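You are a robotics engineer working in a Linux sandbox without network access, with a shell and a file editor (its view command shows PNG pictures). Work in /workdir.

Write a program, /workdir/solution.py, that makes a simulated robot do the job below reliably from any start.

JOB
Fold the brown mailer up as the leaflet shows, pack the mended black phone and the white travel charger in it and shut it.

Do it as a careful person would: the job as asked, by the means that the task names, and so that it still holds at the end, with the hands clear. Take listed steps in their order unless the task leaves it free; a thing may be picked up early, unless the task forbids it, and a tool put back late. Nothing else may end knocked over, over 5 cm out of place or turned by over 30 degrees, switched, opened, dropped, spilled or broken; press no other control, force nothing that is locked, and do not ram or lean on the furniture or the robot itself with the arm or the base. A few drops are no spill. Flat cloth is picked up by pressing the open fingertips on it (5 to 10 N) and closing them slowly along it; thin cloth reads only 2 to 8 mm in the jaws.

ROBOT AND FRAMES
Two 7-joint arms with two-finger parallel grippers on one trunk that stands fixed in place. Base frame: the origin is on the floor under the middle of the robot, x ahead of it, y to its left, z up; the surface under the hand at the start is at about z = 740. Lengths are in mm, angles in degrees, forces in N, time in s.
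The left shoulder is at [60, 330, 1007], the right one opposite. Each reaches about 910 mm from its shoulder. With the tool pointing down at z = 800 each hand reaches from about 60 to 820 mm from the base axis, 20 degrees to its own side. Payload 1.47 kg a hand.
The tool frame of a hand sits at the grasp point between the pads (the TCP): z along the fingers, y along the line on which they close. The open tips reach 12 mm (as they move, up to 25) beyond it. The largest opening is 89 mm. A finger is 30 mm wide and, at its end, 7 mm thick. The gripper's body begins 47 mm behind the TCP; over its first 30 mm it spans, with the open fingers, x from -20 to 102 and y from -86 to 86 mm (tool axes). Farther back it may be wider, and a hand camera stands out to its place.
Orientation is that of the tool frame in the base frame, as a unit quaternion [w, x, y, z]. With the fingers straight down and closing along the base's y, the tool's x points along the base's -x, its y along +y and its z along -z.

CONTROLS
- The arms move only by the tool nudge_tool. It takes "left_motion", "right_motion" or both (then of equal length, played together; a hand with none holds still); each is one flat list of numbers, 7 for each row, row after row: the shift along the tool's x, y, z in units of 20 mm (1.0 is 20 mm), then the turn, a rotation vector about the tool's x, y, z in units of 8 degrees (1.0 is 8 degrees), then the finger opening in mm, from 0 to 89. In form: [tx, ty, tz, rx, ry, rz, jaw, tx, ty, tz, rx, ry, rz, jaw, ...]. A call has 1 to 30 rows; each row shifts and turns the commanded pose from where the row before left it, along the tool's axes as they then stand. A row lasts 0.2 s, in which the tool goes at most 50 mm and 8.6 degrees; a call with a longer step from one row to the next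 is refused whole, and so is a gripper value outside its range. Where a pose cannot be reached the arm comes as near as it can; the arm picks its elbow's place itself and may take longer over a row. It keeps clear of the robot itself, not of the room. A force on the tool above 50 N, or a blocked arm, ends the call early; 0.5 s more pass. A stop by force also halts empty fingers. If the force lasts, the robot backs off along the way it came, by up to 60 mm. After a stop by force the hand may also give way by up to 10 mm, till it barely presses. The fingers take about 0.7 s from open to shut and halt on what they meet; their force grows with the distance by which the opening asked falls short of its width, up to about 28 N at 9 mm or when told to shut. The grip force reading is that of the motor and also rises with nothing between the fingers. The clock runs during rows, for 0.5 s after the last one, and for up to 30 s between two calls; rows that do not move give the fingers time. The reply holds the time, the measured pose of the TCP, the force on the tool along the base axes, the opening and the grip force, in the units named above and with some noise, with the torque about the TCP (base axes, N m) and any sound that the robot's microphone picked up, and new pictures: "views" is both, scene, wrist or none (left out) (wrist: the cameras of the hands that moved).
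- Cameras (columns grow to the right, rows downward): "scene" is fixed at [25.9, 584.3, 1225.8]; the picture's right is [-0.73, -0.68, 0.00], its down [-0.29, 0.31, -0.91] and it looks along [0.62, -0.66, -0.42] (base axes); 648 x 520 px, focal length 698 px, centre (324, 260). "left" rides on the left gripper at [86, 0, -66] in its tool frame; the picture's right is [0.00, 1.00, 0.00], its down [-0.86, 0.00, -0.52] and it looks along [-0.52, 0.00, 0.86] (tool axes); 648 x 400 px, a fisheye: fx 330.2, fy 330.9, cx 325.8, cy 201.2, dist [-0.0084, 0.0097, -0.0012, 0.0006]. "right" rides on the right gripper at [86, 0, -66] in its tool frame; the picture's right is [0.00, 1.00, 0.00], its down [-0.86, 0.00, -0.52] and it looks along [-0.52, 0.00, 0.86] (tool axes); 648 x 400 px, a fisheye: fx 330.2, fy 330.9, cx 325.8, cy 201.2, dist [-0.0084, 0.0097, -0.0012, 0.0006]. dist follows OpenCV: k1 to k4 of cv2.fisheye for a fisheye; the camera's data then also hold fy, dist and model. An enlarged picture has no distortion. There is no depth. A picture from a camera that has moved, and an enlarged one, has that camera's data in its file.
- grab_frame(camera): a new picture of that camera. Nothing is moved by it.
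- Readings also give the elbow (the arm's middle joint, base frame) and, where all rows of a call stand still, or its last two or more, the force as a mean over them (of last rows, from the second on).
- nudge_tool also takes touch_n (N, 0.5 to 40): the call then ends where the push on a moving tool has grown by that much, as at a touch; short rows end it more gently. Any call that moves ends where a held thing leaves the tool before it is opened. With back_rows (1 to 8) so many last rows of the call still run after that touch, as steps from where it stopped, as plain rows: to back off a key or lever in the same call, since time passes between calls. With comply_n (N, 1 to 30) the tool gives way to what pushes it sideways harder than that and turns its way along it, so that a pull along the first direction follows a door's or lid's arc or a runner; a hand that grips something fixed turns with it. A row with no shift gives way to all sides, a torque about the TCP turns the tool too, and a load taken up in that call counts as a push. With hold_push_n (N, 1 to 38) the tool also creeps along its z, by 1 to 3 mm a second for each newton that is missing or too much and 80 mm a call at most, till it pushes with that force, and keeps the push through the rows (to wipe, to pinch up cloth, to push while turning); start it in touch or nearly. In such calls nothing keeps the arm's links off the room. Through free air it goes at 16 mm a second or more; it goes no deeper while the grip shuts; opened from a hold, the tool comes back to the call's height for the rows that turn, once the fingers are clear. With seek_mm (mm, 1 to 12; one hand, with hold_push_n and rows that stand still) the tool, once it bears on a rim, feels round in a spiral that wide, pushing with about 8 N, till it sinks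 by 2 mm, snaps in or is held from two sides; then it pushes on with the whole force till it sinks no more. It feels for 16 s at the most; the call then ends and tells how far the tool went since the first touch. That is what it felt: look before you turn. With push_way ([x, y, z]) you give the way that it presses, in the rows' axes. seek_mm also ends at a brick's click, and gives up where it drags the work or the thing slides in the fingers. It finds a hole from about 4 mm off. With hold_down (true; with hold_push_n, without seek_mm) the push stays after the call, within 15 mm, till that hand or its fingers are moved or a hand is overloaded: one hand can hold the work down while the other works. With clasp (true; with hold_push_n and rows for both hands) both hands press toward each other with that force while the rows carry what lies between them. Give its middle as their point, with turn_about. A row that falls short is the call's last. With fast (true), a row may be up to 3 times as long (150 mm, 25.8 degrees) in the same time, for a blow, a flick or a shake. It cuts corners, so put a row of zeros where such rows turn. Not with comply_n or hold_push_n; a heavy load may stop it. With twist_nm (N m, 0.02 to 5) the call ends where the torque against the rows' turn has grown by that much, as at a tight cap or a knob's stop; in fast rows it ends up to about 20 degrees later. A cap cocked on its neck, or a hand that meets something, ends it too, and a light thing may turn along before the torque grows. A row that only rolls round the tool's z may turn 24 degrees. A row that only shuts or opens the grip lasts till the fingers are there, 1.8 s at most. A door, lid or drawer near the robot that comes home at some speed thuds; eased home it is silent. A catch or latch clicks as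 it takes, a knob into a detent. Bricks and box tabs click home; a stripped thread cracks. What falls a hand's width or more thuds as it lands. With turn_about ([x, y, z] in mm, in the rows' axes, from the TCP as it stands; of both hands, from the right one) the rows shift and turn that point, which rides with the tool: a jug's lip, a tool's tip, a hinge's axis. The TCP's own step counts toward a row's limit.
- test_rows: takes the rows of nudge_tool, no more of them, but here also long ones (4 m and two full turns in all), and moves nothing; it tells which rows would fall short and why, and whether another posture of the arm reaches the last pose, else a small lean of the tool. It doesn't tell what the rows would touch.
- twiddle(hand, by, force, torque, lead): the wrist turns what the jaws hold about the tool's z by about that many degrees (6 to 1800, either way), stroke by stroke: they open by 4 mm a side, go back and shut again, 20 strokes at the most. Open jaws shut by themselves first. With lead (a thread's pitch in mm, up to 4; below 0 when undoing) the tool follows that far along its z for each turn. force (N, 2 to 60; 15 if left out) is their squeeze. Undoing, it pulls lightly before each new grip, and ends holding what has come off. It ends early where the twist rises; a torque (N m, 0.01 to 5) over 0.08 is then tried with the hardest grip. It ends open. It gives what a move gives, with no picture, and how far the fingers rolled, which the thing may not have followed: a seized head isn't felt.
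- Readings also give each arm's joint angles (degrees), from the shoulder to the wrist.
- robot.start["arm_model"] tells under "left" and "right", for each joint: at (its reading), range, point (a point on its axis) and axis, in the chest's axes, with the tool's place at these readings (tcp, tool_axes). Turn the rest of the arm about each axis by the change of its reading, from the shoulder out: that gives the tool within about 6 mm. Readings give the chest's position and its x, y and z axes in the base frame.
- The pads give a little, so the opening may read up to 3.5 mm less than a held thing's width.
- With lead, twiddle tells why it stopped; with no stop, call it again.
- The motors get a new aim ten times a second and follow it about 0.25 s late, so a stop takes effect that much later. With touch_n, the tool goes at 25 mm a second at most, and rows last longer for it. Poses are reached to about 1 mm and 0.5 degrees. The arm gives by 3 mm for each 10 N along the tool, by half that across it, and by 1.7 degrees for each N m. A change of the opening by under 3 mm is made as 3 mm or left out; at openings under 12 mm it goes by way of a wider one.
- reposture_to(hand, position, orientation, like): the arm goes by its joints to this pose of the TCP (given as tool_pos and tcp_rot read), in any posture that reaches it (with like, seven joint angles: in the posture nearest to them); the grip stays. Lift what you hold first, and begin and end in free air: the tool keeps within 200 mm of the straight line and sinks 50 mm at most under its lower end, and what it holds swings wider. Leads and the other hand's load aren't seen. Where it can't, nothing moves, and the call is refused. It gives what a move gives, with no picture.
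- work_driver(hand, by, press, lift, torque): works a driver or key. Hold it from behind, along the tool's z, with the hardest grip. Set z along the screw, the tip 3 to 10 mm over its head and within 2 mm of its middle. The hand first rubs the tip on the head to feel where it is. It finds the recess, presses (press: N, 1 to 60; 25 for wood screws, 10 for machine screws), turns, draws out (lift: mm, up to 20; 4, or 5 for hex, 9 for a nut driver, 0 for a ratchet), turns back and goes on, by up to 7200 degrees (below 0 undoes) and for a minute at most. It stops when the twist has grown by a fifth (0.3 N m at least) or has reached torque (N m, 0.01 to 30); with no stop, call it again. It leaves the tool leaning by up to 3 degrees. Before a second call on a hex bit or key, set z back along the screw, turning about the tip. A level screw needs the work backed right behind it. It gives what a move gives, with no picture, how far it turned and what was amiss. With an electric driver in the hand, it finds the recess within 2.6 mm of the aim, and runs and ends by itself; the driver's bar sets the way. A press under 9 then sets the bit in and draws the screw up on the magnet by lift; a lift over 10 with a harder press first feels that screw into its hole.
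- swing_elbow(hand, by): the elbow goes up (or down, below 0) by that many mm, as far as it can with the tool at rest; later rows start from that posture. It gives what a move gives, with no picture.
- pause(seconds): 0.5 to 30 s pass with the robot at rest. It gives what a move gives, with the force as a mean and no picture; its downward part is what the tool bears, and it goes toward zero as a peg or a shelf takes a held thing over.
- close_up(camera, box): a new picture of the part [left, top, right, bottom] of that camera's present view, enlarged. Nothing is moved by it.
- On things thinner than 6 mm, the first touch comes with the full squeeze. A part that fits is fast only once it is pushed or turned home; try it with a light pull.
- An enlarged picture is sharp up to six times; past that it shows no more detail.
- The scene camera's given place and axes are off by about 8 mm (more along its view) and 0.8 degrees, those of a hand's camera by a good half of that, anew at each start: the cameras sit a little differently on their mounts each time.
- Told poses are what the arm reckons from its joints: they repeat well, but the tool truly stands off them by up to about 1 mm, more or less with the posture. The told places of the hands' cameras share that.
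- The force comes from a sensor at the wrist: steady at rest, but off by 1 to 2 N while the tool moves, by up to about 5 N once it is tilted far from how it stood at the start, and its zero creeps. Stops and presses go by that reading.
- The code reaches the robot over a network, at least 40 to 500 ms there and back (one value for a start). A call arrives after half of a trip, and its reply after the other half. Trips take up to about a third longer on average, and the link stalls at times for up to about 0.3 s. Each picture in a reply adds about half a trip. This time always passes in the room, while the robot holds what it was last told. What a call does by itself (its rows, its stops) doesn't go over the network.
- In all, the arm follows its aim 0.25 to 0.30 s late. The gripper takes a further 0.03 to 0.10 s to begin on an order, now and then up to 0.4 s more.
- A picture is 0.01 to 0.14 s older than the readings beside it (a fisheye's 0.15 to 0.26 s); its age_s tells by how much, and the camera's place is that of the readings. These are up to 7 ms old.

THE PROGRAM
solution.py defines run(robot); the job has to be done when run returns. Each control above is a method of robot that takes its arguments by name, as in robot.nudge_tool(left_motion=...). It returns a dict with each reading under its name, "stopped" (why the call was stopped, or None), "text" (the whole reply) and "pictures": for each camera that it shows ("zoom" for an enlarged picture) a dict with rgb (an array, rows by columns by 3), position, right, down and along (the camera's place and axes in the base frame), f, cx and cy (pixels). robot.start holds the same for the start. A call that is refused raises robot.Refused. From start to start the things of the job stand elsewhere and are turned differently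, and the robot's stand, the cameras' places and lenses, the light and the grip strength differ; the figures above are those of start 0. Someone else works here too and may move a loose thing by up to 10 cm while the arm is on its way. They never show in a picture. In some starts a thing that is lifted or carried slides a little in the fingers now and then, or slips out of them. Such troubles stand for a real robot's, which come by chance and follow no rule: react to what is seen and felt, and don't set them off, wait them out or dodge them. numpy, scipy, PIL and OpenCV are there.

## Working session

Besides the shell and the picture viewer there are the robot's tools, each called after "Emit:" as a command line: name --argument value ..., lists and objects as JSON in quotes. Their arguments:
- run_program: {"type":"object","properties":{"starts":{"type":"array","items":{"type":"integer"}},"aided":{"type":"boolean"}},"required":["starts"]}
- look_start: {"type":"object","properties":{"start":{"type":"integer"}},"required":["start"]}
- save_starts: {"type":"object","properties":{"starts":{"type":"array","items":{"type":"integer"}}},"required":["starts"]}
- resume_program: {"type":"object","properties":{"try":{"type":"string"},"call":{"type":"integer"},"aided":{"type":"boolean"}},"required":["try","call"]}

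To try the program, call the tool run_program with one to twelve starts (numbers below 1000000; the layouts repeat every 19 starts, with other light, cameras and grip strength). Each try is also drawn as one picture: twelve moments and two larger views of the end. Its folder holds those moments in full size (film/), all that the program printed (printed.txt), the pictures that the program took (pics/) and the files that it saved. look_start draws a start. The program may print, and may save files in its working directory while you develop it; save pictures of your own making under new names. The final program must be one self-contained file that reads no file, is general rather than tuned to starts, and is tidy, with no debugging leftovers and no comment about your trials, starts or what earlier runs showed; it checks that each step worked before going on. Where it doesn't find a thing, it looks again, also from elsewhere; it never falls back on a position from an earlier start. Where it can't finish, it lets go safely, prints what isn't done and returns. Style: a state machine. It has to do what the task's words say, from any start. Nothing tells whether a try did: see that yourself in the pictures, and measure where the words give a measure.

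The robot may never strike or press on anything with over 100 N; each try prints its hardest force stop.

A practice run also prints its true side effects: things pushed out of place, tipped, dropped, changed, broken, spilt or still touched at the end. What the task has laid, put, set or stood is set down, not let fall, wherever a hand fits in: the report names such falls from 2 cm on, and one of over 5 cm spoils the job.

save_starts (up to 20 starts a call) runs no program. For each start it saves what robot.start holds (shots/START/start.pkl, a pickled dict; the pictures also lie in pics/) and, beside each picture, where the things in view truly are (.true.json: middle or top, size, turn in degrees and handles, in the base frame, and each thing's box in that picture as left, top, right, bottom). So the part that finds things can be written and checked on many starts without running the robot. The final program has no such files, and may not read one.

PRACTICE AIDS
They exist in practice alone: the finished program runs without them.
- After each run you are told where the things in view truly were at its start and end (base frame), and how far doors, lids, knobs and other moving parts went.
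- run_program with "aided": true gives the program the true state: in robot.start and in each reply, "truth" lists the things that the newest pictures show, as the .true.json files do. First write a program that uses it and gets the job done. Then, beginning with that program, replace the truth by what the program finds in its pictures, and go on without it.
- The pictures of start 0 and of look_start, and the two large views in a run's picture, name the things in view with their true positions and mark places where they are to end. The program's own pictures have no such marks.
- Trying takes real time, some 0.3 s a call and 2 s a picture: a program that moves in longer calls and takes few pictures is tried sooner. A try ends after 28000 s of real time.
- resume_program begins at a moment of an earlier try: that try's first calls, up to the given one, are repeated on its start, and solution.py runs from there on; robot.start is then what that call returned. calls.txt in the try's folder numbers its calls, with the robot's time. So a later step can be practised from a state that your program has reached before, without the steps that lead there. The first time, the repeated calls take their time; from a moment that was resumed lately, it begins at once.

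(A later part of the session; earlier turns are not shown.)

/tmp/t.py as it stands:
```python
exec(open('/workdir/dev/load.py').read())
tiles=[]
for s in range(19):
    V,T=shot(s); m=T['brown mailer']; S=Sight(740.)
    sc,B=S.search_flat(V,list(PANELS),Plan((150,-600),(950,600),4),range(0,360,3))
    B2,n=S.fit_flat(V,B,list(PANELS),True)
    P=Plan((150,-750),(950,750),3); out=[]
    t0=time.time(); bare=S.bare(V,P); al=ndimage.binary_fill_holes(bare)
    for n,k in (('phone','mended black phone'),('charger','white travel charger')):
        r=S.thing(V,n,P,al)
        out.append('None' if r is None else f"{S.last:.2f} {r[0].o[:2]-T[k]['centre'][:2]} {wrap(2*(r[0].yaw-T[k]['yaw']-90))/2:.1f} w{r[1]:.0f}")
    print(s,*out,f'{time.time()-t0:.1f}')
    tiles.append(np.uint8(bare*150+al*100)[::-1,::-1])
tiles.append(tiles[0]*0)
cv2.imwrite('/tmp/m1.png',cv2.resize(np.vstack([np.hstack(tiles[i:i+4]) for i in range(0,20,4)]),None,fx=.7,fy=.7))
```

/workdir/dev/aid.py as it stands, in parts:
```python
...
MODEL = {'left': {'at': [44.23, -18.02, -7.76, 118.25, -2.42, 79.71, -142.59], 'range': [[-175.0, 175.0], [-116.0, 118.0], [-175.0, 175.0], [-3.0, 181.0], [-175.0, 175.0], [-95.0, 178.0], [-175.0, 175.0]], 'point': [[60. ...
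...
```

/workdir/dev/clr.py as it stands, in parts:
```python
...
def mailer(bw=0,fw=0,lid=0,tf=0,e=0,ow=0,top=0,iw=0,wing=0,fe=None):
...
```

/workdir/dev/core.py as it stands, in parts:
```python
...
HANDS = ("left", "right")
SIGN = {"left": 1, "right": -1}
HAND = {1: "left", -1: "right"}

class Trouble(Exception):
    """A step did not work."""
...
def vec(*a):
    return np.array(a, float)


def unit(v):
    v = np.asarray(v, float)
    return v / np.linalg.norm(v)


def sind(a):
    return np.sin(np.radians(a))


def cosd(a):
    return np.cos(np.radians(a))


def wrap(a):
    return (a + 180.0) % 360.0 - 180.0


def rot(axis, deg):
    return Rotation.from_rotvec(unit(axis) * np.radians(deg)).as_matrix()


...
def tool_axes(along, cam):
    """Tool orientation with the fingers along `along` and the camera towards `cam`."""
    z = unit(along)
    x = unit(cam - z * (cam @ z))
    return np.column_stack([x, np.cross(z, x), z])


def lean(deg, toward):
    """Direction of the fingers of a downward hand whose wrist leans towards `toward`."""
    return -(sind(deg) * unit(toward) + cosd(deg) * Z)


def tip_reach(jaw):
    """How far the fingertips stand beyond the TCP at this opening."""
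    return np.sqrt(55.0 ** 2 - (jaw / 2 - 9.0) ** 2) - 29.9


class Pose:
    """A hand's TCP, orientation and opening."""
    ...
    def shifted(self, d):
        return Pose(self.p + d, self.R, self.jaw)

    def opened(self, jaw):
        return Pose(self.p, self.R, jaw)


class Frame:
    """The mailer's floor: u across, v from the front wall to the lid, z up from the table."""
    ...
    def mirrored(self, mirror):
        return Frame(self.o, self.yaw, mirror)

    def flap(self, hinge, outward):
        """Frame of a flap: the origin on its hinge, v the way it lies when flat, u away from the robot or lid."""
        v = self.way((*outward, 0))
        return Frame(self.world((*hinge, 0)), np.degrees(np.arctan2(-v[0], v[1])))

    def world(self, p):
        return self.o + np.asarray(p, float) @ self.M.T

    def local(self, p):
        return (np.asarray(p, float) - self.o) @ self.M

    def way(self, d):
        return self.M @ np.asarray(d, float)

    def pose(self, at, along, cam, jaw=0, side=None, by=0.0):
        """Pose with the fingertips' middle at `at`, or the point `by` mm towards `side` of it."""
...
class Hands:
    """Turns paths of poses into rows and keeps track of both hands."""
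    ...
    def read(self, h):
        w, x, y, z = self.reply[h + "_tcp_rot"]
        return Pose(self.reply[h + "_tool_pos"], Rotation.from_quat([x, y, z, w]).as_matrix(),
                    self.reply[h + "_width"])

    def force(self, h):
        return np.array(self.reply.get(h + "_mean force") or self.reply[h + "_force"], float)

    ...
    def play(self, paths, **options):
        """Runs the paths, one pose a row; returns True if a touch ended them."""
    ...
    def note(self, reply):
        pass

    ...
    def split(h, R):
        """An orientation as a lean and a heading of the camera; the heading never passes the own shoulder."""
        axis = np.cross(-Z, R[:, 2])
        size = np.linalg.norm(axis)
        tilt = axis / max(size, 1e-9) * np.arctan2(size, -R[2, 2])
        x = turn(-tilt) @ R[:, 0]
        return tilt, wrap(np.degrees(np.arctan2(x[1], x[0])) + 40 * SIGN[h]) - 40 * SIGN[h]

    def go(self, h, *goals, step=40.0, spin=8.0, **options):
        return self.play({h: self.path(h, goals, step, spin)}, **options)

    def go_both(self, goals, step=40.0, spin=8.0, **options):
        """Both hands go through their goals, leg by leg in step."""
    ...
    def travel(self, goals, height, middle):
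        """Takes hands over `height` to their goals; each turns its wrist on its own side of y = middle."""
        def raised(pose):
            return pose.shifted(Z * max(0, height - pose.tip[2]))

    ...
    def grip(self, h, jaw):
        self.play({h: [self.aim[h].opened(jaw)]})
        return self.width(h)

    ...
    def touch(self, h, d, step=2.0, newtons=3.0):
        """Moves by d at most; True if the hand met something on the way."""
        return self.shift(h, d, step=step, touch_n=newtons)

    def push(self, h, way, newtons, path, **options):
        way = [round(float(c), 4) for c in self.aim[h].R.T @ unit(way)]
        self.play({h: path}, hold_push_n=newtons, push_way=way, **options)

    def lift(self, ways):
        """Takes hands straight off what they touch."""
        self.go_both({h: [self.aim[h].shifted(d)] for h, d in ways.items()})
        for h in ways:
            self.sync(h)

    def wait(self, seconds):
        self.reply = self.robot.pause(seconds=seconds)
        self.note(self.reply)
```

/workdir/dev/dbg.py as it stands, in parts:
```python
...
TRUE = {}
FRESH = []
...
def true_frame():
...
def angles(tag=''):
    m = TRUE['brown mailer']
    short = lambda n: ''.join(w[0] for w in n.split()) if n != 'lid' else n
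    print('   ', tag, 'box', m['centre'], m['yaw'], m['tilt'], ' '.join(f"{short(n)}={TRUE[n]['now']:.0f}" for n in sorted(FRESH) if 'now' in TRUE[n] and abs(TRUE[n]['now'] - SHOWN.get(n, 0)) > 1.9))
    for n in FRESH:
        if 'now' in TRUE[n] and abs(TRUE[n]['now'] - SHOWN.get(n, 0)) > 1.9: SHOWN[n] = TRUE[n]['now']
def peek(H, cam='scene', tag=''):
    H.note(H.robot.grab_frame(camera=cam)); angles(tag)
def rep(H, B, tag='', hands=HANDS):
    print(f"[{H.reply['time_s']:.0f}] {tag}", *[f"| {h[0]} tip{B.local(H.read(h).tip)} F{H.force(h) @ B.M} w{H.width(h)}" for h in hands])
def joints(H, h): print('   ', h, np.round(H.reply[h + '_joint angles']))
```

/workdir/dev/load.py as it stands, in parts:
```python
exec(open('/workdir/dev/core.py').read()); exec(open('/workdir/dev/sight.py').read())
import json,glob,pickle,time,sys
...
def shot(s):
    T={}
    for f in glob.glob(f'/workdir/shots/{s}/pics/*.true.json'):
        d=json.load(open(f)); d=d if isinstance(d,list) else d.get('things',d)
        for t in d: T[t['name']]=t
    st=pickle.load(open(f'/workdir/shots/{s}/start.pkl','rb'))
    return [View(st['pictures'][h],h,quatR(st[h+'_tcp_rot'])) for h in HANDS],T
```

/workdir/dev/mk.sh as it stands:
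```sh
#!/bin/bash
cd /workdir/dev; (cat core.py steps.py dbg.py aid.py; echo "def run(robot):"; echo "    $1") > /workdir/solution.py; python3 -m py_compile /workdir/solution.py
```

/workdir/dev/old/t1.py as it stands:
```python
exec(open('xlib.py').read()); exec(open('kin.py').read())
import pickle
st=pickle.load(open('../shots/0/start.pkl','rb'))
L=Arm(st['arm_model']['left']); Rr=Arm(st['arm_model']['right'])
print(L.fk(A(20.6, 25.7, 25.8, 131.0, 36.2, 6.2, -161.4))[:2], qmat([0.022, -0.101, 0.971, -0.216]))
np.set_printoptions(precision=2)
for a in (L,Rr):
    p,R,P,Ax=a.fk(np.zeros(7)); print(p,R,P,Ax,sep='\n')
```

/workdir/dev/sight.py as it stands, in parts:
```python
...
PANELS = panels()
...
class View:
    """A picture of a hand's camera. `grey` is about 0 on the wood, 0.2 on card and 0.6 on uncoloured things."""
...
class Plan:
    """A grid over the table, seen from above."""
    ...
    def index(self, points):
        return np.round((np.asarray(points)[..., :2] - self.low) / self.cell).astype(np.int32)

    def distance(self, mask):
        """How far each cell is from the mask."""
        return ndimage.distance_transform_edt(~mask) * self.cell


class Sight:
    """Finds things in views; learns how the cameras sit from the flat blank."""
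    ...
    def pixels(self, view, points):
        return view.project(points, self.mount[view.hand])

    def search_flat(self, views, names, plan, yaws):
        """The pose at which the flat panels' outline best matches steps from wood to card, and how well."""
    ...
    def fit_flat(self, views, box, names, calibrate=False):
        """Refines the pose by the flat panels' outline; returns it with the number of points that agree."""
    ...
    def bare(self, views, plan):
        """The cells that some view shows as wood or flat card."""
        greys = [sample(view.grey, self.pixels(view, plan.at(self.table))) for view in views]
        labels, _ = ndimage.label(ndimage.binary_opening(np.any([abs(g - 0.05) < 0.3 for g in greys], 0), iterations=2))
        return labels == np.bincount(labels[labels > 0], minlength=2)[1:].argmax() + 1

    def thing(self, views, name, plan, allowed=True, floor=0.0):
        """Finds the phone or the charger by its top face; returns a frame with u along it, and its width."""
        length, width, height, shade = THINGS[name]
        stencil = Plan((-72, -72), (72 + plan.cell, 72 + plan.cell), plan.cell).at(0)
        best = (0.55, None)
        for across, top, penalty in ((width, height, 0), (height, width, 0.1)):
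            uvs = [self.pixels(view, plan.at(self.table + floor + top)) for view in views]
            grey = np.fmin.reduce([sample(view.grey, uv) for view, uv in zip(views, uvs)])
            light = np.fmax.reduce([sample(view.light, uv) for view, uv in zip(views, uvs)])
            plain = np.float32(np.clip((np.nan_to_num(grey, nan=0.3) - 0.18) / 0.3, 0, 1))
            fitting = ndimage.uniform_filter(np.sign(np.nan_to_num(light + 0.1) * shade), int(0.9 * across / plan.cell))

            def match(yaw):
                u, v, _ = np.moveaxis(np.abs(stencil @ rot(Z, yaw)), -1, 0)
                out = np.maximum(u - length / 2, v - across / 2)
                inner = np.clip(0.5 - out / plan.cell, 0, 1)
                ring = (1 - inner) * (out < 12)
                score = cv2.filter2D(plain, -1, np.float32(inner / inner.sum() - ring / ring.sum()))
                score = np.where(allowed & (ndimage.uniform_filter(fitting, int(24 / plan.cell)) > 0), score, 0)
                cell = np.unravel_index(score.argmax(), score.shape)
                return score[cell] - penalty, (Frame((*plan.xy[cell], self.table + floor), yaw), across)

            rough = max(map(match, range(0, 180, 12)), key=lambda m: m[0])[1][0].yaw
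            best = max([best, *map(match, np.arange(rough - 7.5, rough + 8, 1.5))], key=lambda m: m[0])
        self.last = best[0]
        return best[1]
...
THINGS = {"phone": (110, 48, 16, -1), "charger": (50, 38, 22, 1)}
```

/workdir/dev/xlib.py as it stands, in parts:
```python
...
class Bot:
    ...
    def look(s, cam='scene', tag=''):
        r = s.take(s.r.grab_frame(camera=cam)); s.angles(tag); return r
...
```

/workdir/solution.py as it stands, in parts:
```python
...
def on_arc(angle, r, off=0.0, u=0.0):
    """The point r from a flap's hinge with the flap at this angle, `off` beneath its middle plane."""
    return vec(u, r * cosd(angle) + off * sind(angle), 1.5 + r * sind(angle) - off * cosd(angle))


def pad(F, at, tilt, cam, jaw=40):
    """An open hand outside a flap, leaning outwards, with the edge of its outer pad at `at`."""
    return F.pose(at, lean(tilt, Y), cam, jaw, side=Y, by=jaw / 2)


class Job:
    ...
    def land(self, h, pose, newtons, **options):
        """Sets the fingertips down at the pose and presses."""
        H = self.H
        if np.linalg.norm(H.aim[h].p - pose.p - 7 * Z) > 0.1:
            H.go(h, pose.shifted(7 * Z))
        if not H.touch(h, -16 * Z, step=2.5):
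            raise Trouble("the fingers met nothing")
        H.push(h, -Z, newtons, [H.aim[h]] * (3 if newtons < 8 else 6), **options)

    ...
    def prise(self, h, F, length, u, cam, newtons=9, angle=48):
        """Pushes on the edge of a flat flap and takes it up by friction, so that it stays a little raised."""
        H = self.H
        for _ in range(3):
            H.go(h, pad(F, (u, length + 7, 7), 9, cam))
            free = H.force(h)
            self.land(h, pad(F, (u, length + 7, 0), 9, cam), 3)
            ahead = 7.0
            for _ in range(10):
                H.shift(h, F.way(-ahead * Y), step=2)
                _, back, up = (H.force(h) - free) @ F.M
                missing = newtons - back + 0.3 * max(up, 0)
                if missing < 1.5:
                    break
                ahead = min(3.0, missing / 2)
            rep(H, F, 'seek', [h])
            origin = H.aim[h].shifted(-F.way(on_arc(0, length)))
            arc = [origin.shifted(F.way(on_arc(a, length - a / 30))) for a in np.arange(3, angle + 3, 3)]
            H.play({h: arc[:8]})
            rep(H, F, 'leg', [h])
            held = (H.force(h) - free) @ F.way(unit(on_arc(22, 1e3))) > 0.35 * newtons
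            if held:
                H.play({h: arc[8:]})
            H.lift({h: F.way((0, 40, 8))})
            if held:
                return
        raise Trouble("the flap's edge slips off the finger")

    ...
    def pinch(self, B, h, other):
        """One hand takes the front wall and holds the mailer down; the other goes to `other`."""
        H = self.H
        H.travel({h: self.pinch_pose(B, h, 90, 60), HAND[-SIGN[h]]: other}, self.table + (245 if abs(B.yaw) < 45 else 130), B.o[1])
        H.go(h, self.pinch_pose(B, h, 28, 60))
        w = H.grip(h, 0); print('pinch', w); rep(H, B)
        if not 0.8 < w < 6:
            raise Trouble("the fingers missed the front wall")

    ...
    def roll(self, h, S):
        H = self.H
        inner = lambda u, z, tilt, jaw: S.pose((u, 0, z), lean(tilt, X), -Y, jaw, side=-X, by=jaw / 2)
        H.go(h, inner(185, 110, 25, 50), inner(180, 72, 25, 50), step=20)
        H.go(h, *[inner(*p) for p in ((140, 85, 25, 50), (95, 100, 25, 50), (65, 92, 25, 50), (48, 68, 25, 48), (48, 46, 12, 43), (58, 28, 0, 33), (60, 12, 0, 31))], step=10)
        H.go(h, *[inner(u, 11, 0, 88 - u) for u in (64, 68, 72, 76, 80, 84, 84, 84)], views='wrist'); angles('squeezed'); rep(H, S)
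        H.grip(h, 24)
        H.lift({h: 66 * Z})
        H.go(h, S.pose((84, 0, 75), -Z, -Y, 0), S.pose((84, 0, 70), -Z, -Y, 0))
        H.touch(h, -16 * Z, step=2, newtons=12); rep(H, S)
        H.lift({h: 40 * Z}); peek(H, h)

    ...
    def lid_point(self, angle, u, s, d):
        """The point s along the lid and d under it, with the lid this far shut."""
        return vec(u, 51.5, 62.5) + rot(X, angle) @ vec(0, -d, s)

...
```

View /tmp/m1.png

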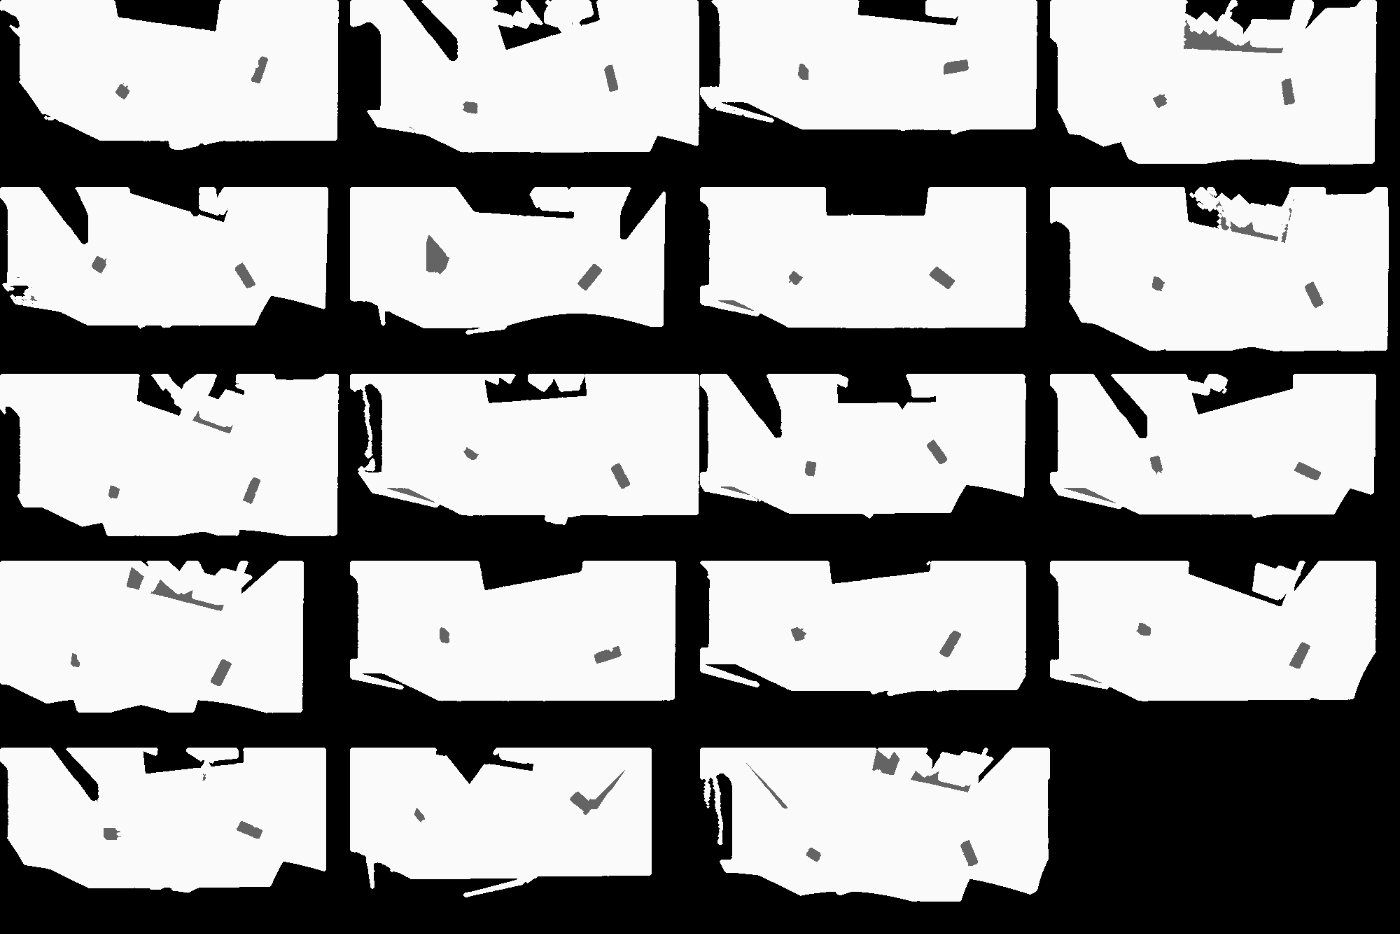

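```bash
cd /workdir/dev; python3 - <<'E'
s=open('sight.py').read()
i=s.index('            fitting = ndimage'); j=s.index('            rough = ')
s=s[:i]+'''            own = plain * np.float32(np.where(np.nan_to_num(light) * shade > -0.1, 1, 0.6 if shade < 0 else 0))

            def match(yaw):
                u, v, _ = np.moveaxis(np.abs(stencil @ rot(Z, yaw)), -1, 0)
                out = np.maximum(u - length / 2, v - across / 2)
                inner = np.float32(np.clip(0.5 - out / plan.cell, 0, 1))
                ring = (1 - inner) * (out < 12)
                score = cv2.filter2D(own, -1, inner / inner.sum()) - cv2.filter2D(plain, -1, ring / ring.sum())
                cell = np.unravel_index((score * allowed).argmax(), score.shape)
                return (score * allowed)[cell] - penalty, (Frame((*plan.xy[cell], self.table + floor), yaw), across)

'''+s[j:]
s=s.replace("best = (0.55, None)","best = (0.5, None)")
open('sight.py','w').write(s)
c=open('core.py').read()
i=c.index('    def flap(self'); j=c.index('    def world(self')
c=c[:i]+c[j:]
open('core.py','w').write(c)
E
python3 /tmp/t.py
cat > steps.py <<'E'


def on_arc(angle, r, off=0.0, u=0.0):
    """The point r from a flap's hinge with the flap at this angle, `off` beneath its middle plane."""
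    return vec(u, r * cosd(angle) + off * sind(angle), 1.5 + r * sind(angle) - off * cosd(angle))


def pad(F, at, tilt, jaw=40):
    """An open hand outside a flap, leaning outwards, with the edge of its outer pad at `at`."""
    return F.pose(at, lean(tilt, Y), X, jaw, side=Y, by=jaw / 2)


def on_lid(angle, u, s, d=0.0):
    """The point s along the lid and d under it, with the lid this far shut."""
    return vec(u, 51.5, 62.5) + rot(X, angle) @ vec(0, -d, s)


def between(a, b, steps):
    """Frames on the way from a to b."""
    return [Frame(a.o + (b.o - a.o) * k, a.yaw + (b.yaw - a.yaw) * k) for k in np.arange(1, steps + 1) / steps]


def reach(h, point):
    """How much reach a downward hand has to spare at this point of the table."""
    return 714 - np.linalg.norm(point[..., :2] - (60, 330 * SIGN[h]), axis=-1)


class Job:
    def __init__(self, robot):
        self.robot, self.H = robot, Hands(robot)
        self.table = 740.0
        self.sight = Sight(self.table)
        self.plan = Plan((150, -750), (950, 750), 3)
        self.box = Frame((500, 0, self.table), 0)
        self.angle = dict.fromkeys(PANELS, 0.0)
        self.things, self.views = {}, []
        self.holder = self.edge = self.bare = None

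    # Looking and getting about

    def move(self, **goals):
        self.H.travel(goals, self.table + (245 if self.angle["back"] > 30 else 130), self.box.o[1])

    def perch(self, h, cam=X, out=150):
        """The pose from which a hand looks at the mailer."""
        return Pose(self.box.o + (60 * cam[0], out * SIGN[h], 250), tool_axes(-Z, cam), 89)

    def picture(self, h):
        return View(self.robot.grab_frame(camera=h)["pictures"][h], h, self.H.read(h).R)

    def stand_back(self):
        """Lets go of the mailer, and looks at it with both hands."""
        self.let_go()
        self.move(left=self.perch("left"), right=self.perch("right"))
        self.look(*HANDS)

    def pinch_pose(self, B, h, z, jaw):
        return B.mirrored(SIGN[h]).pose((0, -51.5, z), lean(12, X), X).opened(jaw)

    def pinch(self, h, z=28):
        H, B = self.H, self.box
        self.move(**{h: self.pinch_pose(B, h, 90, 56)})
        H.go(h, self.pinch_pose(B, h, z, 56))
        self.holder = h
        if not 0.8 < H.grip(h, 0) < 6:
            raise Trouble("the fingers missed the front wall")

    def work_with(self, h):
        """Has the other hand hold the mailer down by its front wall."""
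        other = OTHER[h]
        if self.holder != other:
            self.let_go()
            self.move(**{h: self.perch(h), other: self.perch(other, SIGN[other] * Y)})
            self.look(*HANDS)
            self.pinch(other)
            self.H.touch(other, -6 * Z, step=1, newtons=4)
            self.look(h)

    def let_go(self):
        h, self.holder = self.holder, None
        if h:
            self.H.grip(h, 45)
            self.H.lift({h: 100 * Z})

    def check_with(self, h):
        self.move(**{h: self.perch(h)})
        self.look(h)

    def land(self, h, pose, newtons, **options):
        """Sets the fingertips down at the pose and presses."""
        H = self.H
        H.go(h, pose.shifted(7 * Z))
        if not H.touch(h, -16 * Z, step=2.5):
            raise Trouble("the fingers met nothing")
        H.push(h, -Z, newtons, [H.aim[h]] * (3 if newtons < 8 else 6), **options)

    def prise(self, h, F, length, u, newtons=9, angle=48):
        """Pushes on the edge of a flat flap and takes it up by friction, so that it stays a little raised."""
        H = self.H
        for _ in range(3):
            H.go(h, pad(F, (u, length + 7, 7), 9))
            free = H.force(h)
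            self.land(h, pad(F, (u, length + 7, 0), 9), 3)
            ahead = 7.0
            for _ in range(10):
                H.shift(h, F.way(-ahead * Y), step=2)
                _, back, up = (H.force(h) - free) @ F.M
                missing = newtons - back + 0.3 * max(up, 0)
                if missing < 1.5:
                    break
                ahead = min(3.0, missing / 2)
            rep(H, F, 'seek', [h])
            origin = H.aim[h].shifted(-F.way(on_arc(0, length)))
            arc = [origin.shifted(F.way(on_arc(a, length - a / 30))) for a in np.arange(3, angle + 3, 3)]
            H.play({h: arc[:8]})
            rep(H, F, 'leg', [h])
            held = (H.force(h) - free) @ F.way(unit(on_arc(22, 1e3))) > 0.35 * newtons
            if held:
                H.play({h: arc[8:]})
            H.lift({h: F.way((0, 40, 8))})
            if held:
                return
        raise Trouble("the flap's edge slips off the finger")

    # The flat blank

    def survey(self):
        views = [self.picture(h) for h in HANDS]
        for cams in ((Y, -Y), (X, X)):
            self.H.travel({h: self.perch(h, cam) for h, cam in zip(HANDS, cams)}, self.table + 245, 0)
            views += [self.picture(h) for h in HANDS]
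        score, box = self.sight.search_flat(views, list(PANELS), Plan((150, -600), (950, 600), 4), range(0, 360, 3))
        self.box, count = self.sight.fit_flat(views, box, list(PANELS), calibrate=True)
        log(self, views, 'survey')
        print('survey', score, count, self.sight.mount)
        self.bare = self.sight.bare(views, self.plan)
        fronts = self.plan.xy[self.bare.argmax(0), 0, 0][np.abs(self.plan.xy[0, :, 1] + 100) < 350]
        self.edge = max(fronts, key=lambda x: (np.abs(fronts - x) < 4).sum())
        for name in THINGS:
            self.things[name] = self.sight.thing(views, name, self.plan, ndimage.binary_fill_holes(self.bare))
        print('edge', self.edge, {k: (v[0].o, v[0].yaw, v[1]) for k, v in self.things.items()})

    def swing_frame(self, yaw, u=103):
        """Where the blank should lie at this yaw, for both wings to be on the table and in reach."""
        near = u * abs(cosd(yaw)) + (163 if sind(yaw) > 0 else 77) * sind(yaw)
        x = max(np.clip(480, self.edge + 112, self.edge + 175), self.edge + 9 + near)
        return Frame(vec(x, -22 * cosd(yaw), self.table) - rot(Z, yaw) @ (42 * Y), yaw)

    def swing_path(self):
        yaw = wrap(self.box.yaw)
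        start = Frame(self.box.o, yaw)
        path = [self.swing_frame(a) for a in np.linspace(yaw, 0, int(abs(yaw) / 3) + 2)]
        return between(start, path[0], int(np.linalg.norm(path[0].o - start.o) / 10) + 1) + path[1:]

    def box_frame(self):
        """Where the mailer is finished: with the lid towards the robot."""
        return Frame((np.clip(480, self.edge + 90, self.edge + 210), 30, self.table), 90)

    def work_area(self):
        """The cells that the mailer and the fingers will pass over."""
        def rect(u, v0, v1):
            return [(-u, v0), (u, v0), (u, v1), (-u, v1)]

        flat, last = self.swing_frame(0), self.box_frame()
        shapes = [(last, rect(290, -125, 125))]
        if self.angle["front"] < 30:
            shapes.append((flat, rect(60, -235, 380)))
        if self.angle["back"] < 30:
            frames = [self.box, *between(self.box, self.swing_frame(self.box.yaw, 135), 20), *self.swing_path()]
            shapes += [(F, r) for F in frames for r in (rect(218, -53, 53), rect(132, -113, 113), rect(150, 105, 220), rect(75, 200, 268))]
        shapes += [(F, r) for F in between(flat, last, 20) for r in (rect(218, -53, 53), rect(132, -75, 75))]
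        area = np.zeros(self.plan.shape, np.uint8)
        for F, corners in shapes:
            cv2.fillConvexPoly(area, self.plan.index(F.world(np.c_[corners, np.zeros(4)]))[:, ::-1].copy(), 1)
        return area > 0

    def hand_for(self, T):
        return "left" if T.o[1] > self.box.o[1] else "right"

    def grasp_pose(self, h, T, width, z, jaw):
        cam = X if T.way(X) @ rot(Z, 40 * SIGN[h])[:, 0] > 0 else -X
        return T.pose((0, 0, z), -Z, cam, width).opened(jaw)

    def pick(self, name):
        """Takes a thing across its width, after a close look; returns the hand."""
        H = self.H
        T, width = self.things[name]
        h = self.hand_for(T)
        self.move(**{h: self.grasp_pose(h, T, width, 75, 89)})
        for _ in range(3):
            view = self.picture(h)
            seen = self.sight.thing([view], name, Plan(T.o[:2] - 150, T.o[:2] + 150, 1.5))
            log(self, [view], name); print('   seen', self.sight.last, seen and (seen[0].o, seen[0].yaw, seen[1]), T.o, T.yaw)
            if seen is None:
                raise Trouble(f"the {name} is not where it was")
            moved = np.linalg.norm(seen[0].o - T.o)
            T, width = self.things[name] = seen
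            if moved < 15:
                break
            self.move(**{h: self.grasp_pose(h, T, width, 75, 89)})
        H.go(h, self.grasp_pose(h, T, width, 36, width + 30))
        if H.go(h, self.grasp_pose(h, T, width, 7, width + 30), step=5, touch_n=5):
            raise Trouble(f"the fingers met the {name} from above")
        if abs(H.grip(h, 0) - width) > 5:
            raise Trouble(f"the fingers missed the {name}")
        H.laden = True
        return h

    def clear_area(self):
        H, clear = self.H, self.plan.distance(self.work_area())
        for name, (T, width) in self.things.items():
            length = THINGS[name][0] + 20
            body = np.array([(u, v, 0) for u in np.linspace(-length, length, 5) / 2 for v in (-width / 2, width / 2)])
            offsets = self.plan.index(T.world(body)) - self.plan.index(T.o)
            room = np.min([np.roll(clear, -d, (0, 1)) for d in offsets], 0)
            if room[tuple(self.plan.index(T.o))] > 6:
                continue
            h = self.hand_for(T)
            away = np.linalg.norm(self.plan.xy - T.o[:2], axis=-1)
            free = self.plan.distance(~self.bare & (away > length / 2 + 20))
            cost = away + 20 * (np.maximum(0, 18 - room) + np.maximum(0, 115 - free) / 4 + np.maximum(0, 30 - reach(h, self.plan.xy)))
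            cost[self.plan.xy[..., 0] > self.edge + 370] = np.inf
            spot = self.plan.xy[np.unravel_index(cost.argmin(), cost.shape)]
            print('park', name, T.o, spot, cost.min())
            h = self.pick(name)
            T, width = self.things[name]
            shift = vec(*spot - T.o[:2], 0)
            H.go(h, H.aim[h].shifted(12 * Z), H.aim[h].shifted(12 * Z + shift), step=20)
            H.touch(h, -20 * Z)
            H.laden = False
            H.grip(h, width + 25)
            H.lift({h: 80 * Z})
            self.things[name] = Frame(T.o + shift, T.yaw), width
            self.stand_back()

    def fork(self, F, h, u, z, side):
        """An open hand astride a wing of the lid."""
        return F.pose((side * SIGN[h] * (u + 15), 162.3, z), -Z, -side * SIGN[h] * X, 72)

    def forks_fit(self):
        B = self.box
        side = 1 if sind(B.yaw) > 0 else -1
        poses = {h: self.fork(B, h, 120, 0, side) for h in HANDS}
        pads = [p.p + p.R @ (15, y, 0) for p in poses.values() for y in (-43, 43)]
        return min(reach(h, p.p) for h, p in poses.items()) > 0 and min(p[0] for p in pads) > self.edge + 5

    def drag_blank(self):
        H, B = self.H, self.box
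        if self.forks_fit():
            return
        h = "left" if B.o[1] > 0 else "right"
        shift = self.swing_frame(B.yaw, 135).o - B.o
        spot = Pose(B.world((0, 30, 3 + tip_reach(0))), tool_axes(-Z, X), 0)
        self.move(**{h: spot.shifted(30 * Z), OTHER[h]: self.perch(OTHER[h], out=330)})
        self.land(h, spot, 6)
        H.push(h, -Z, 6, H.path(h, [H.aim[h].shifted(shift)], step=8))
        rep(H, B, 'dragged', [h])
        H.lift({h: 30 * Z})
        self.stand_back()
        print('drag', shift, self.box.o - B.o, wrap(self.box.yaw - B.yaw), self.forks_fit())

    def turn_blank(self):
        H, B = self.H, self.box
        side = 1 if sind(B.yaw) > 0 else -1
        H.travel({h: self.fork(B, h, 120, 9, side) for h in HANDS}, self.table + 120, B.world((0, 160, 0))[1])
        z = {}
        for h in HANDS:
            H.touch(h, -16 * Z)
            z[h] = min(0, B.local(H.aim[h].tip)[2]) - 1.2
        rep(H, B, 'table')
        H.go_both({h: [self.fork(B, h, u, z[h], side) for u in (120, 103)] for h in HANDS}, step=8)
        path = self.swing_path()
        H.play({h: [self.fork(F, h, 103, z[h], side) for F in path] for h in HANDS})
        rep(H, path[-1], 'turned')
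        H.go_both({h: [self.fork(path[-1], h, 108, height, side) for height in (10, 100)] for h in HANDS})
        self.box = path[-1]
        self.stand_back()
        print('turn', self.box.o - path[-1].o, self.box.yaw)
        if abs(wrap(self.box.yaw)) > 10:
            raise Trouble("the blank did not turn with the hands")

    # Back and front walls

    def raise_tuck(self):
        H, B = self.H, self.box
        tuck = Frame(B.world((0, 212, 0)), B.yaw)
        H.travel({"left": pad(tuck, (0, 64, 40), 9), "right": B.pose((0, 150, 40), lean(35, -Y), X)}, self.table + 100, B.world((0, 120, 0))[1])
        self.land("right", B.pose((0, 150, 5), lean(35, -Y), X), 18, hold_down=True)
        self.prise("left", tuck, 56, 0, 8, angle=60)
        H.lift({"right": 30 * Z})
        self.look("left")

    def back_wall(self):
        H, B = self.H, self.box
        H.go_both({"left": [B.pose((0, 290, 30), lean(38, Y), X)], "right": [B.pose((0, -28, 40), lean(55, -Y), X)]})
        self.land("right", B.pose((0, -28, 9), lean(55, -Y), X), 20, hold_down=True)
        F = Frame(B.world((0, 51.5, 0)), B.yaw)

        def at(a, r, tilt, off=5):
            return F.pose(on_arc(a, r, off), lean(tilt, Y), X)

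        H.go("left", at(2, 235, 38, 2), at(2, 207, 38, 2), step=12)
        self.angle["back"] = 90
        H.go("left", *[at(a, np.interp(a, (0, 50), (207, 190)), 38) for a in range(8, 105, 8)], step=25)
        H.go("left", at(100, 48, 35), step=20)
        arc = [at(a, 48, np.interp(a, (100, 140), (35, 15)), 3) for a in range(85, 166, 10)]
        H.go("left", *arc[2:], step=10)
        H.wait(10)
        H.go("left", *arc[::-1], F.pose((0, 80, 70), lean(35, Y), X), step=15)
        H.lift({"right": 40 * Z + B.way(-40 * Y)})
        self.stand_back()

    def front_wall(self):
        H, B = self.H, self.box
        F = Frame(B.world((0, -51.5, 0)), B.yaw + 180, -1)
        self.move(right=pad(F, (-25, 69, 60), 9), left=B.pose((-30, 10, 250), lean(28, -X), -X))
        self.land("left", B.pose((-20, 19, 10), lean(28, -X), -X), 22, hold_down=True)
        self.prise("right", F, 61, -26)

        def at(a, r, tilt):
            return pad(F, on_arc(a, r, 1.5, 35), tilt)

        H.go("right", at(6, 75, 30), at(6, 55, 30), step=12)
        arc = [at(a, np.interp(a, (6, 70), (55, 48)), np.interp(a, (80, 140), (30, 20))) for a in range(12, 163, 10)]
        H.go("right", *arc, step=10)
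        H.wait(10)
        H.go("right", *arc[::-1][:9], arc[6].shifted(60 * Z), step=15)
        H.lift({"left": 240 * Z})
        self.stand_back()

    def turn_box(self):
        H, goal = self.H, self.box_frame()
        B = Frame(self.box.o, goal.yaw - wrap(goal.yaw - self.box.yaw))
        self.move(right=self.perch("right", out=260))
        self.pinch("left")
        H.play({"left": [self.pinch_pose(F, "left", 28, 0) for F in between(B, goal, int(abs(goal.yaw - B.yaw) / 5) + 8)]})
        H.touch("left", -6 * Z, step=1, newtons=4)
        self.box = goal
        self.check_with("right")

    # Ears and side walls

    def ears(self, h):
        self.work_with(h)
        H, S = self.H, self.box.mirrored(SIGN[h])

        def at(u, v, z=17):
            return S.pose((u, v, z), lean(55, X), -Y)

        def behind(u, v):
            return S.pose((u, v, 42), lean(60, (1, 0.3, 0)), -Y)

        self.move(**{h: at(180, -100, 80)})
        for w, far in ((-1, 94), (1, 108)):
            sweep = [at(u, v * w) for u, v in ((118, far), (122, 55), (113, 32), (98, 15), (80, 12), (57, 20))]
            H.go(h, at(175, far * w, 40), sweep[0], step=30)
            H.go(h, *sweep[1:], step=10)
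            H.wait(3)
            H.go(h, sweep[4], at(100, 30 * w), at(175, 30 * w, 40), step=14)
        H.go(h, behind(175, 95), behind(70, 95), step=30)
        H.go(h, behind(70, 66), step=8)
        H.wait(3)
        H.go(h, behind(70, 90), behind(175, 95), at(185, 0, 60), step=30)
        self.check_with(h)

    def side_wall(self, h):
        self.work_with(h)
        H, S = self.H, self.box.mirrored(SIGN[h])
        top, F = (Frame(S.world((u, 0, 0)), S.yaw - 90 * SIGN[h], SIGN[h]) for u in (153, 88.3))
        self.move(**{h: pad(top, (25, 70, 40), 9)})
        self.prise(h, top, 62, 25, newtons=7, angle=50)

        def at(v, z, tilt=30):
            return pad(F, (0, v, z), tilt)

        def inner(u, z, tilt, jaw):
            return S.pose((u, 0, z), lean(tilt, X), -Y, jaw, side=-X, by=jaw / 2)

        H.go(h, at(150, 6), at(120, 6), step=12)
        H.go(h, *[at(*on_arc(a, np.interp(a, (5, 60), (120, 108)), 1.5)[1:]) for a in range(10, 111, 10)], step=20)
        H.go(h, at(0, 110), at(60, 125), at(110, 125, 25), inner(185, 110, 25, 50), inner(180, 72, 25, 50), step=20)
        H.go(h, *[inner(*p) for p in ((140, 85, 25, 50), (95, 100, 25, 50), (65, 92, 25, 50), (48, 68, 25, 48), (48, 46, 12, 43), (58, 28, 0, 33), (60, 12, 0, 31))], step=10)
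        H.go(h, *[inner(u, 11, 0, 88 - u) for u in (64, 68, 72, 76, 80, 84, 84, 84)]); rep(H, S, 'squeezed')
        H.grip(h, 24)
        H.lift({h: 66 * Z})
        H.go(h, S.pose((84, 0, 75), -Z, -Y, 0), S.pose((84, 0, 70), -Z, -Y, 0))
        H.touch(h, -16 * Z, step=2, newtons=12); rep(H, S, 'pressed')
        H.lift({h: 40 * Z + S.way(30 * X - 20 * Y)})
        self.check_with(h)

    def right_ears(self):
        self.ears("right")

    def left_ears(self):
        self.ears("left")

    def right_wall(self):
        self.side_wall("right")

    def left_wall(self):
        self.side_wall("left")

    # Packing

    def pack(self, name, floor):
        H = self.H
        if self.holder:
            self.stand_back()
        h = self.pick(name)
        width, S = self.things[name][1], self.box.mirrored(SIGN[h])

        def over(u, v, z, tilt=0):
            return S.pose((u, v, z), lean(tilt, -Y), X, width).opened(0)

        beside = over(260, -15, 20)
        H.go(h, H.aim[h].shifted(13 * Z), beside, over(200, -15, 20), over(190, -15, 88), step=25)
        self.look(OTHER[h])
        S = self.box.mirrored(SIGN[h])
        H.go_both({OTHER[h]: [self.perch(OTHER[h], out=250)], h: [over(190, -15, 88)]})
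        H.go(h, over(0, -15, 88), over(0, -3, 75, 6), over(0, -3, floor + 35, 6), step=20)
        H.touch(h, -34 * Z, newtons=3); rep(H, S, 'down', [h])
        H.laden = False
        H.grip(h, H.width(h) + 7); rep(H, S, 'open', [h])
        jaw = H.aim[h].jaw
        H.go(h, over(0, -3, 75, 6).opened(jaw), over(0, -25, 110).opened(jaw), over(150, -40, 130).opened(jaw), step=15)
        self.stand_back()

    def phone(self):
        self.pack("phone", 3)

    def charger(self):
        self.pack("charger", 19)

    # The lid

    def crease_poses(self, S, hinge, outward, along, cam):
        inward = rot(X, LID) @ -Y
        return [S.pose(hinge + outward * h + inward * (d - jaw / 2), along, cam, jaw) for d, h, jaw in
                ((-22, 66, 46), (-22, 42, 46), (20, 36, 48), (34, 18, 52), (38, -4, 52), (35, -18, 42), (26, -29, 30), (15, -34, 18), (38, 10, 52), (38, 70, 52))]

    def wing_poses(self, h):
        return self.crease_poses(self.box.mirrored(SIGN[h]), on_lid(LID, 77, 46), X, rot(X, LID) @ lean(75, X), Z)

    def crease(self, h, poses):
        H = self.H
        self.move(**{h: poses[0]})
        H.go(h, *poses[1:8], step=10)
        H.wait(3)
        H.go(h, poses[6], poses[5], *poses[8:], step=14)

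    def lid_flaps(self):
        H, B = self.H, self.box
        L = rot(X, LID)
        along = L @ lean(75, X)

        def clamp(back, jaw):
            return B.pose(on_lid(LID, 63, 58) - along * back, along, Z).opened(jaw)

        self.move(left=clamp(90, 70))
        H.go("left", clamp(0, 70), step=20)
        print('clamp', H.grip("left", 0))
        self.look("right")
        self.crease("right", self.wing_poses("right"))
        self.check_with("right")
        self.crease("right", self.crease_poses(self.box, on_lid(LID, 10, 99.5), L @ Z, L @ -Z, -X)); joints(H, 'right')
        self.check_with("right")
        H.grip("left", 46)
        H.go("left", clamp(90, 46))
        self.stand_back()

    def last_wing(self):
        H, B = self.H, self.box
        self.move(right=self.pinch_pose(B, "right", 245, 40).shifted(B.way(-10 * Y)))
        H.go("right", self.pinch_pose(B, "right", 70, 40).shifted(B.way(-10 * Y)), self.pinch_pose(B, "right", 36, 40))
        print('pinch', H.grip("right", 0))
        self.look("left")
        self.crease("left", self.wing_poses("left"))
        self.check_with("left")
        H.grip("right", 30)
        H.lift({"right": 60 * Z})
        H.lift({"right": 60 * Z + B.way(-30 * Y)})
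        self.stand_back()

    def shut(self):
        H, B = self.H, self.box

        def astride(angle, beta, r, jaw):
            tilt = rot(X, angle - beta)
            return B.pose(on_lid(angle, 0, 99.5 - r, -1.5), tilt @ -Z, -X, jaw, side=tilt @ Y, by=jaw / 2)

        self.move(left=self.perch("left", out=250), right=astride(LID, 0, -40, 50).shifted(B.way(12 * Y)))
        H.go("right", astride(LID, 0, 6, 50).shifted(B.way(12 * Y)), step=12)
        H.go("right", *[astride(*k) for k in ((LID, 0, 19, 37), (5, 0, 19, 36), (20, 0, 19, 36), (30, 8, 24, 37), (40, 15, 28, 37), (48, 20, 30, 37), (55, 25, 32, 37), (66, 30, 34, 37), (72, 45, 32, 50), (80, 65, 28, 55), (88, 83, 24, 55))], step=6, spin=4)
        H.touch("right", -12 * Z, newtons=10); rep(H, B, 'pressed', ['right'])
        H.lift({"right": 60 * Z})
        self.stand_back()
LID = -12
E
sed -i 's/^HAND = {1: "left", -1: "right"}/OTHER = {"left": "right", "right": "left"}/' core.py
python3 - <<'E'
a=open('/workdir/dev/old/aid_v1.py').read()
model=[l for l in a.split('\n') if l.startswith('MODEL')][0]
open('/workdir/dev/aid.py','w').write('''import pickle
NAMES = {'back wall': 'back', 'front wall': 'front', 'lid': 'lid', 'tuck flap': 'tuck'}
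for a, b in (('left', 'right'), ('right', 'left')):
    NAMES.update({f'{a} back ear': f'{b} back ear', f'{a} front ear': f'{b} front ear', f'{a} lid wing': f'{b} wing', f'{a} outer wall': f'{b} wall', f'{a} wall top': f'{b} ridge', f'{a} inner wall': f'{b} lining'})
LOG = [0]; STEP = ['']
def true_angles(): return {v: TRUE[k]['now'] for k, v in NAMES.items() if k in TRUE}
def log(J, views, tag):
    B = true_frame() if 'brown mailer' in TRUE else J.box
    pickle.dump(dict(tag=tag, step=STEP[0], views=[(v.data, v.hand, v.R) for v in views], box=(B.o, B.yaw), guess=(J.box.o, J.box.yaw), angles=true_angles(), fresh=[NAMES[k] for k in FRESH if k in NAMES], truth=dict(TRUE), mount=J.sight.mount, edge=J.edge, holder=J.holder, hands={h: (J.H.read(h).p, J.H.read(h).R, J.H.width(h)) for h in HANDS}), open(f'look{LOG[0]:02d}.pkl', 'wb'))
    LOG[0] += 1
def _picture(self, h):
    r = self.robot.grab_frame(camera=h); self.H.note(r)
    return View(r['pictures'][h], h, self.H.read(h).R)
Job.picture = _picture
def _look(self, *hands):
    views = []
    for h in hands:
        v = self.picture(h); views.append(v)
        if self.angle['back'] > 30:
            c = np.clip(self.sight.pixels(v, self.box.world((0, 15, 75))), 150, (498, 250))
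            r = self.robot.close_up(camera=h, box=[int(x) for x in (*(c - 150), *(c + 150))])
            views.append(View(r['pictures']['zoom'], h, v.R))
    log(self, views, 'look')
    self.box = true_frame(); self.angle.update(true_angles()); angles(f'look{LOG[0]-1}')
Job.look = _look
def begin(robot, edge=None):
    if 'arm_model' not in robot.start: robot.start['arm_model'] = MODEL
    J = Job(robot); J.H.note(robot.start); J.edge = edge
    return J
ALL = 'survey clear_area drag_blank turn_blank raise_tuck back_wall front_wall turn_box right_ears left_ears left_wall right_wall phone charger lid_flaps last_wing shut'.split()
def attempt(J, *names):
    for n in names:
        print('==', n, 't=%.0f' % J.H.reply['time_s']); STEP[0] = n
        try:
            getattr(J, n)()
        except Trouble as e:
            print('TROUBLE', e); rep(J.H, true_frame()); peek(J.H)
            for h in HANDS: joints(J.H, h)
            return False
    return True
'''+model+'\n')
E
sed -i 's/cat core.py steps.py/cat core.py sight.py steps.py/' mk.sh
./mk.sh "attempt(begin(robot), *ALL[:4])"
```

```text
0 0.74 [-3.  2.] -0.5 w48 0.79 [-10.   2.] 3.0 w38 1.8
1 0.75 [-1.  1.] 1.0 w48 0.79 [-1. -7.] -1.0 w38 1.8
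2 0.76 [-4.  1.] 0.0 w48 0.78 [-10.   0.] 5.5 w38 1.8
3 0.80 [-6.  4.] 1.5 w48 0.83 [-6.  7.] 0.0 w38 1.8
4 0.78 [9. 3.] -0.5 w48 0.73 [-2.  4.] -1.5 w38 1.8
5 0.86 [0. 2.] 0.0 w48 None 1.9
6 0.79 [-5.  0.] 0.5 w48 0.76 [ 4. -9.] 1.0 w38 1.8
7 0.79 [-1.  1.] -0.5 w48 0.80 [-9. -3.] -1.0 w38 1.8
8 0.85 [4. 0.] -1.0 w48 0.88 [15. -5.] 1.0 w38 1.8
9 0.80 [-6. -1.] 0.5 w48 0.80 [ -8. -11.] 3.0 w38 1.8
10 0.77 [4. 3.] -1.5 w48 0.84 [-8.  2.] 0.0 w38 1.9
11 0.75 [0. 4.] -3.5 w48 0.77 [8. 1.] 1.0 w38 1.8
12 0.86 [-1.  1.] 0.0 w48 0.88 [ 8. -1.] -1.0 w38 1.8
13 0.78 [1. 2.] -1.5 w48 0.83 [-9. -1.] 0.5 w38 1.8
14 0.79 [-7. -1.] 0.0 w48 0.71 [-4.  6.] -0.5 w38 1.8
15 0.82 [3. 3.] -1.0 w48 0.81 [ -3. -12.] -6.0 w38 1.8
16 0.80 [2. 0.] 0.0 w48 0.70 [-4. 13.] -89.5 w38 1.8
17 0.65 [-8.  7.] -2.0 w48 0.75 [5. 8.] 2.5 w38 1.8
18 0.82 [-5.  5.] -0.5 w48 0.85 [-13.  -5.] 1.0 w38 1.8
```

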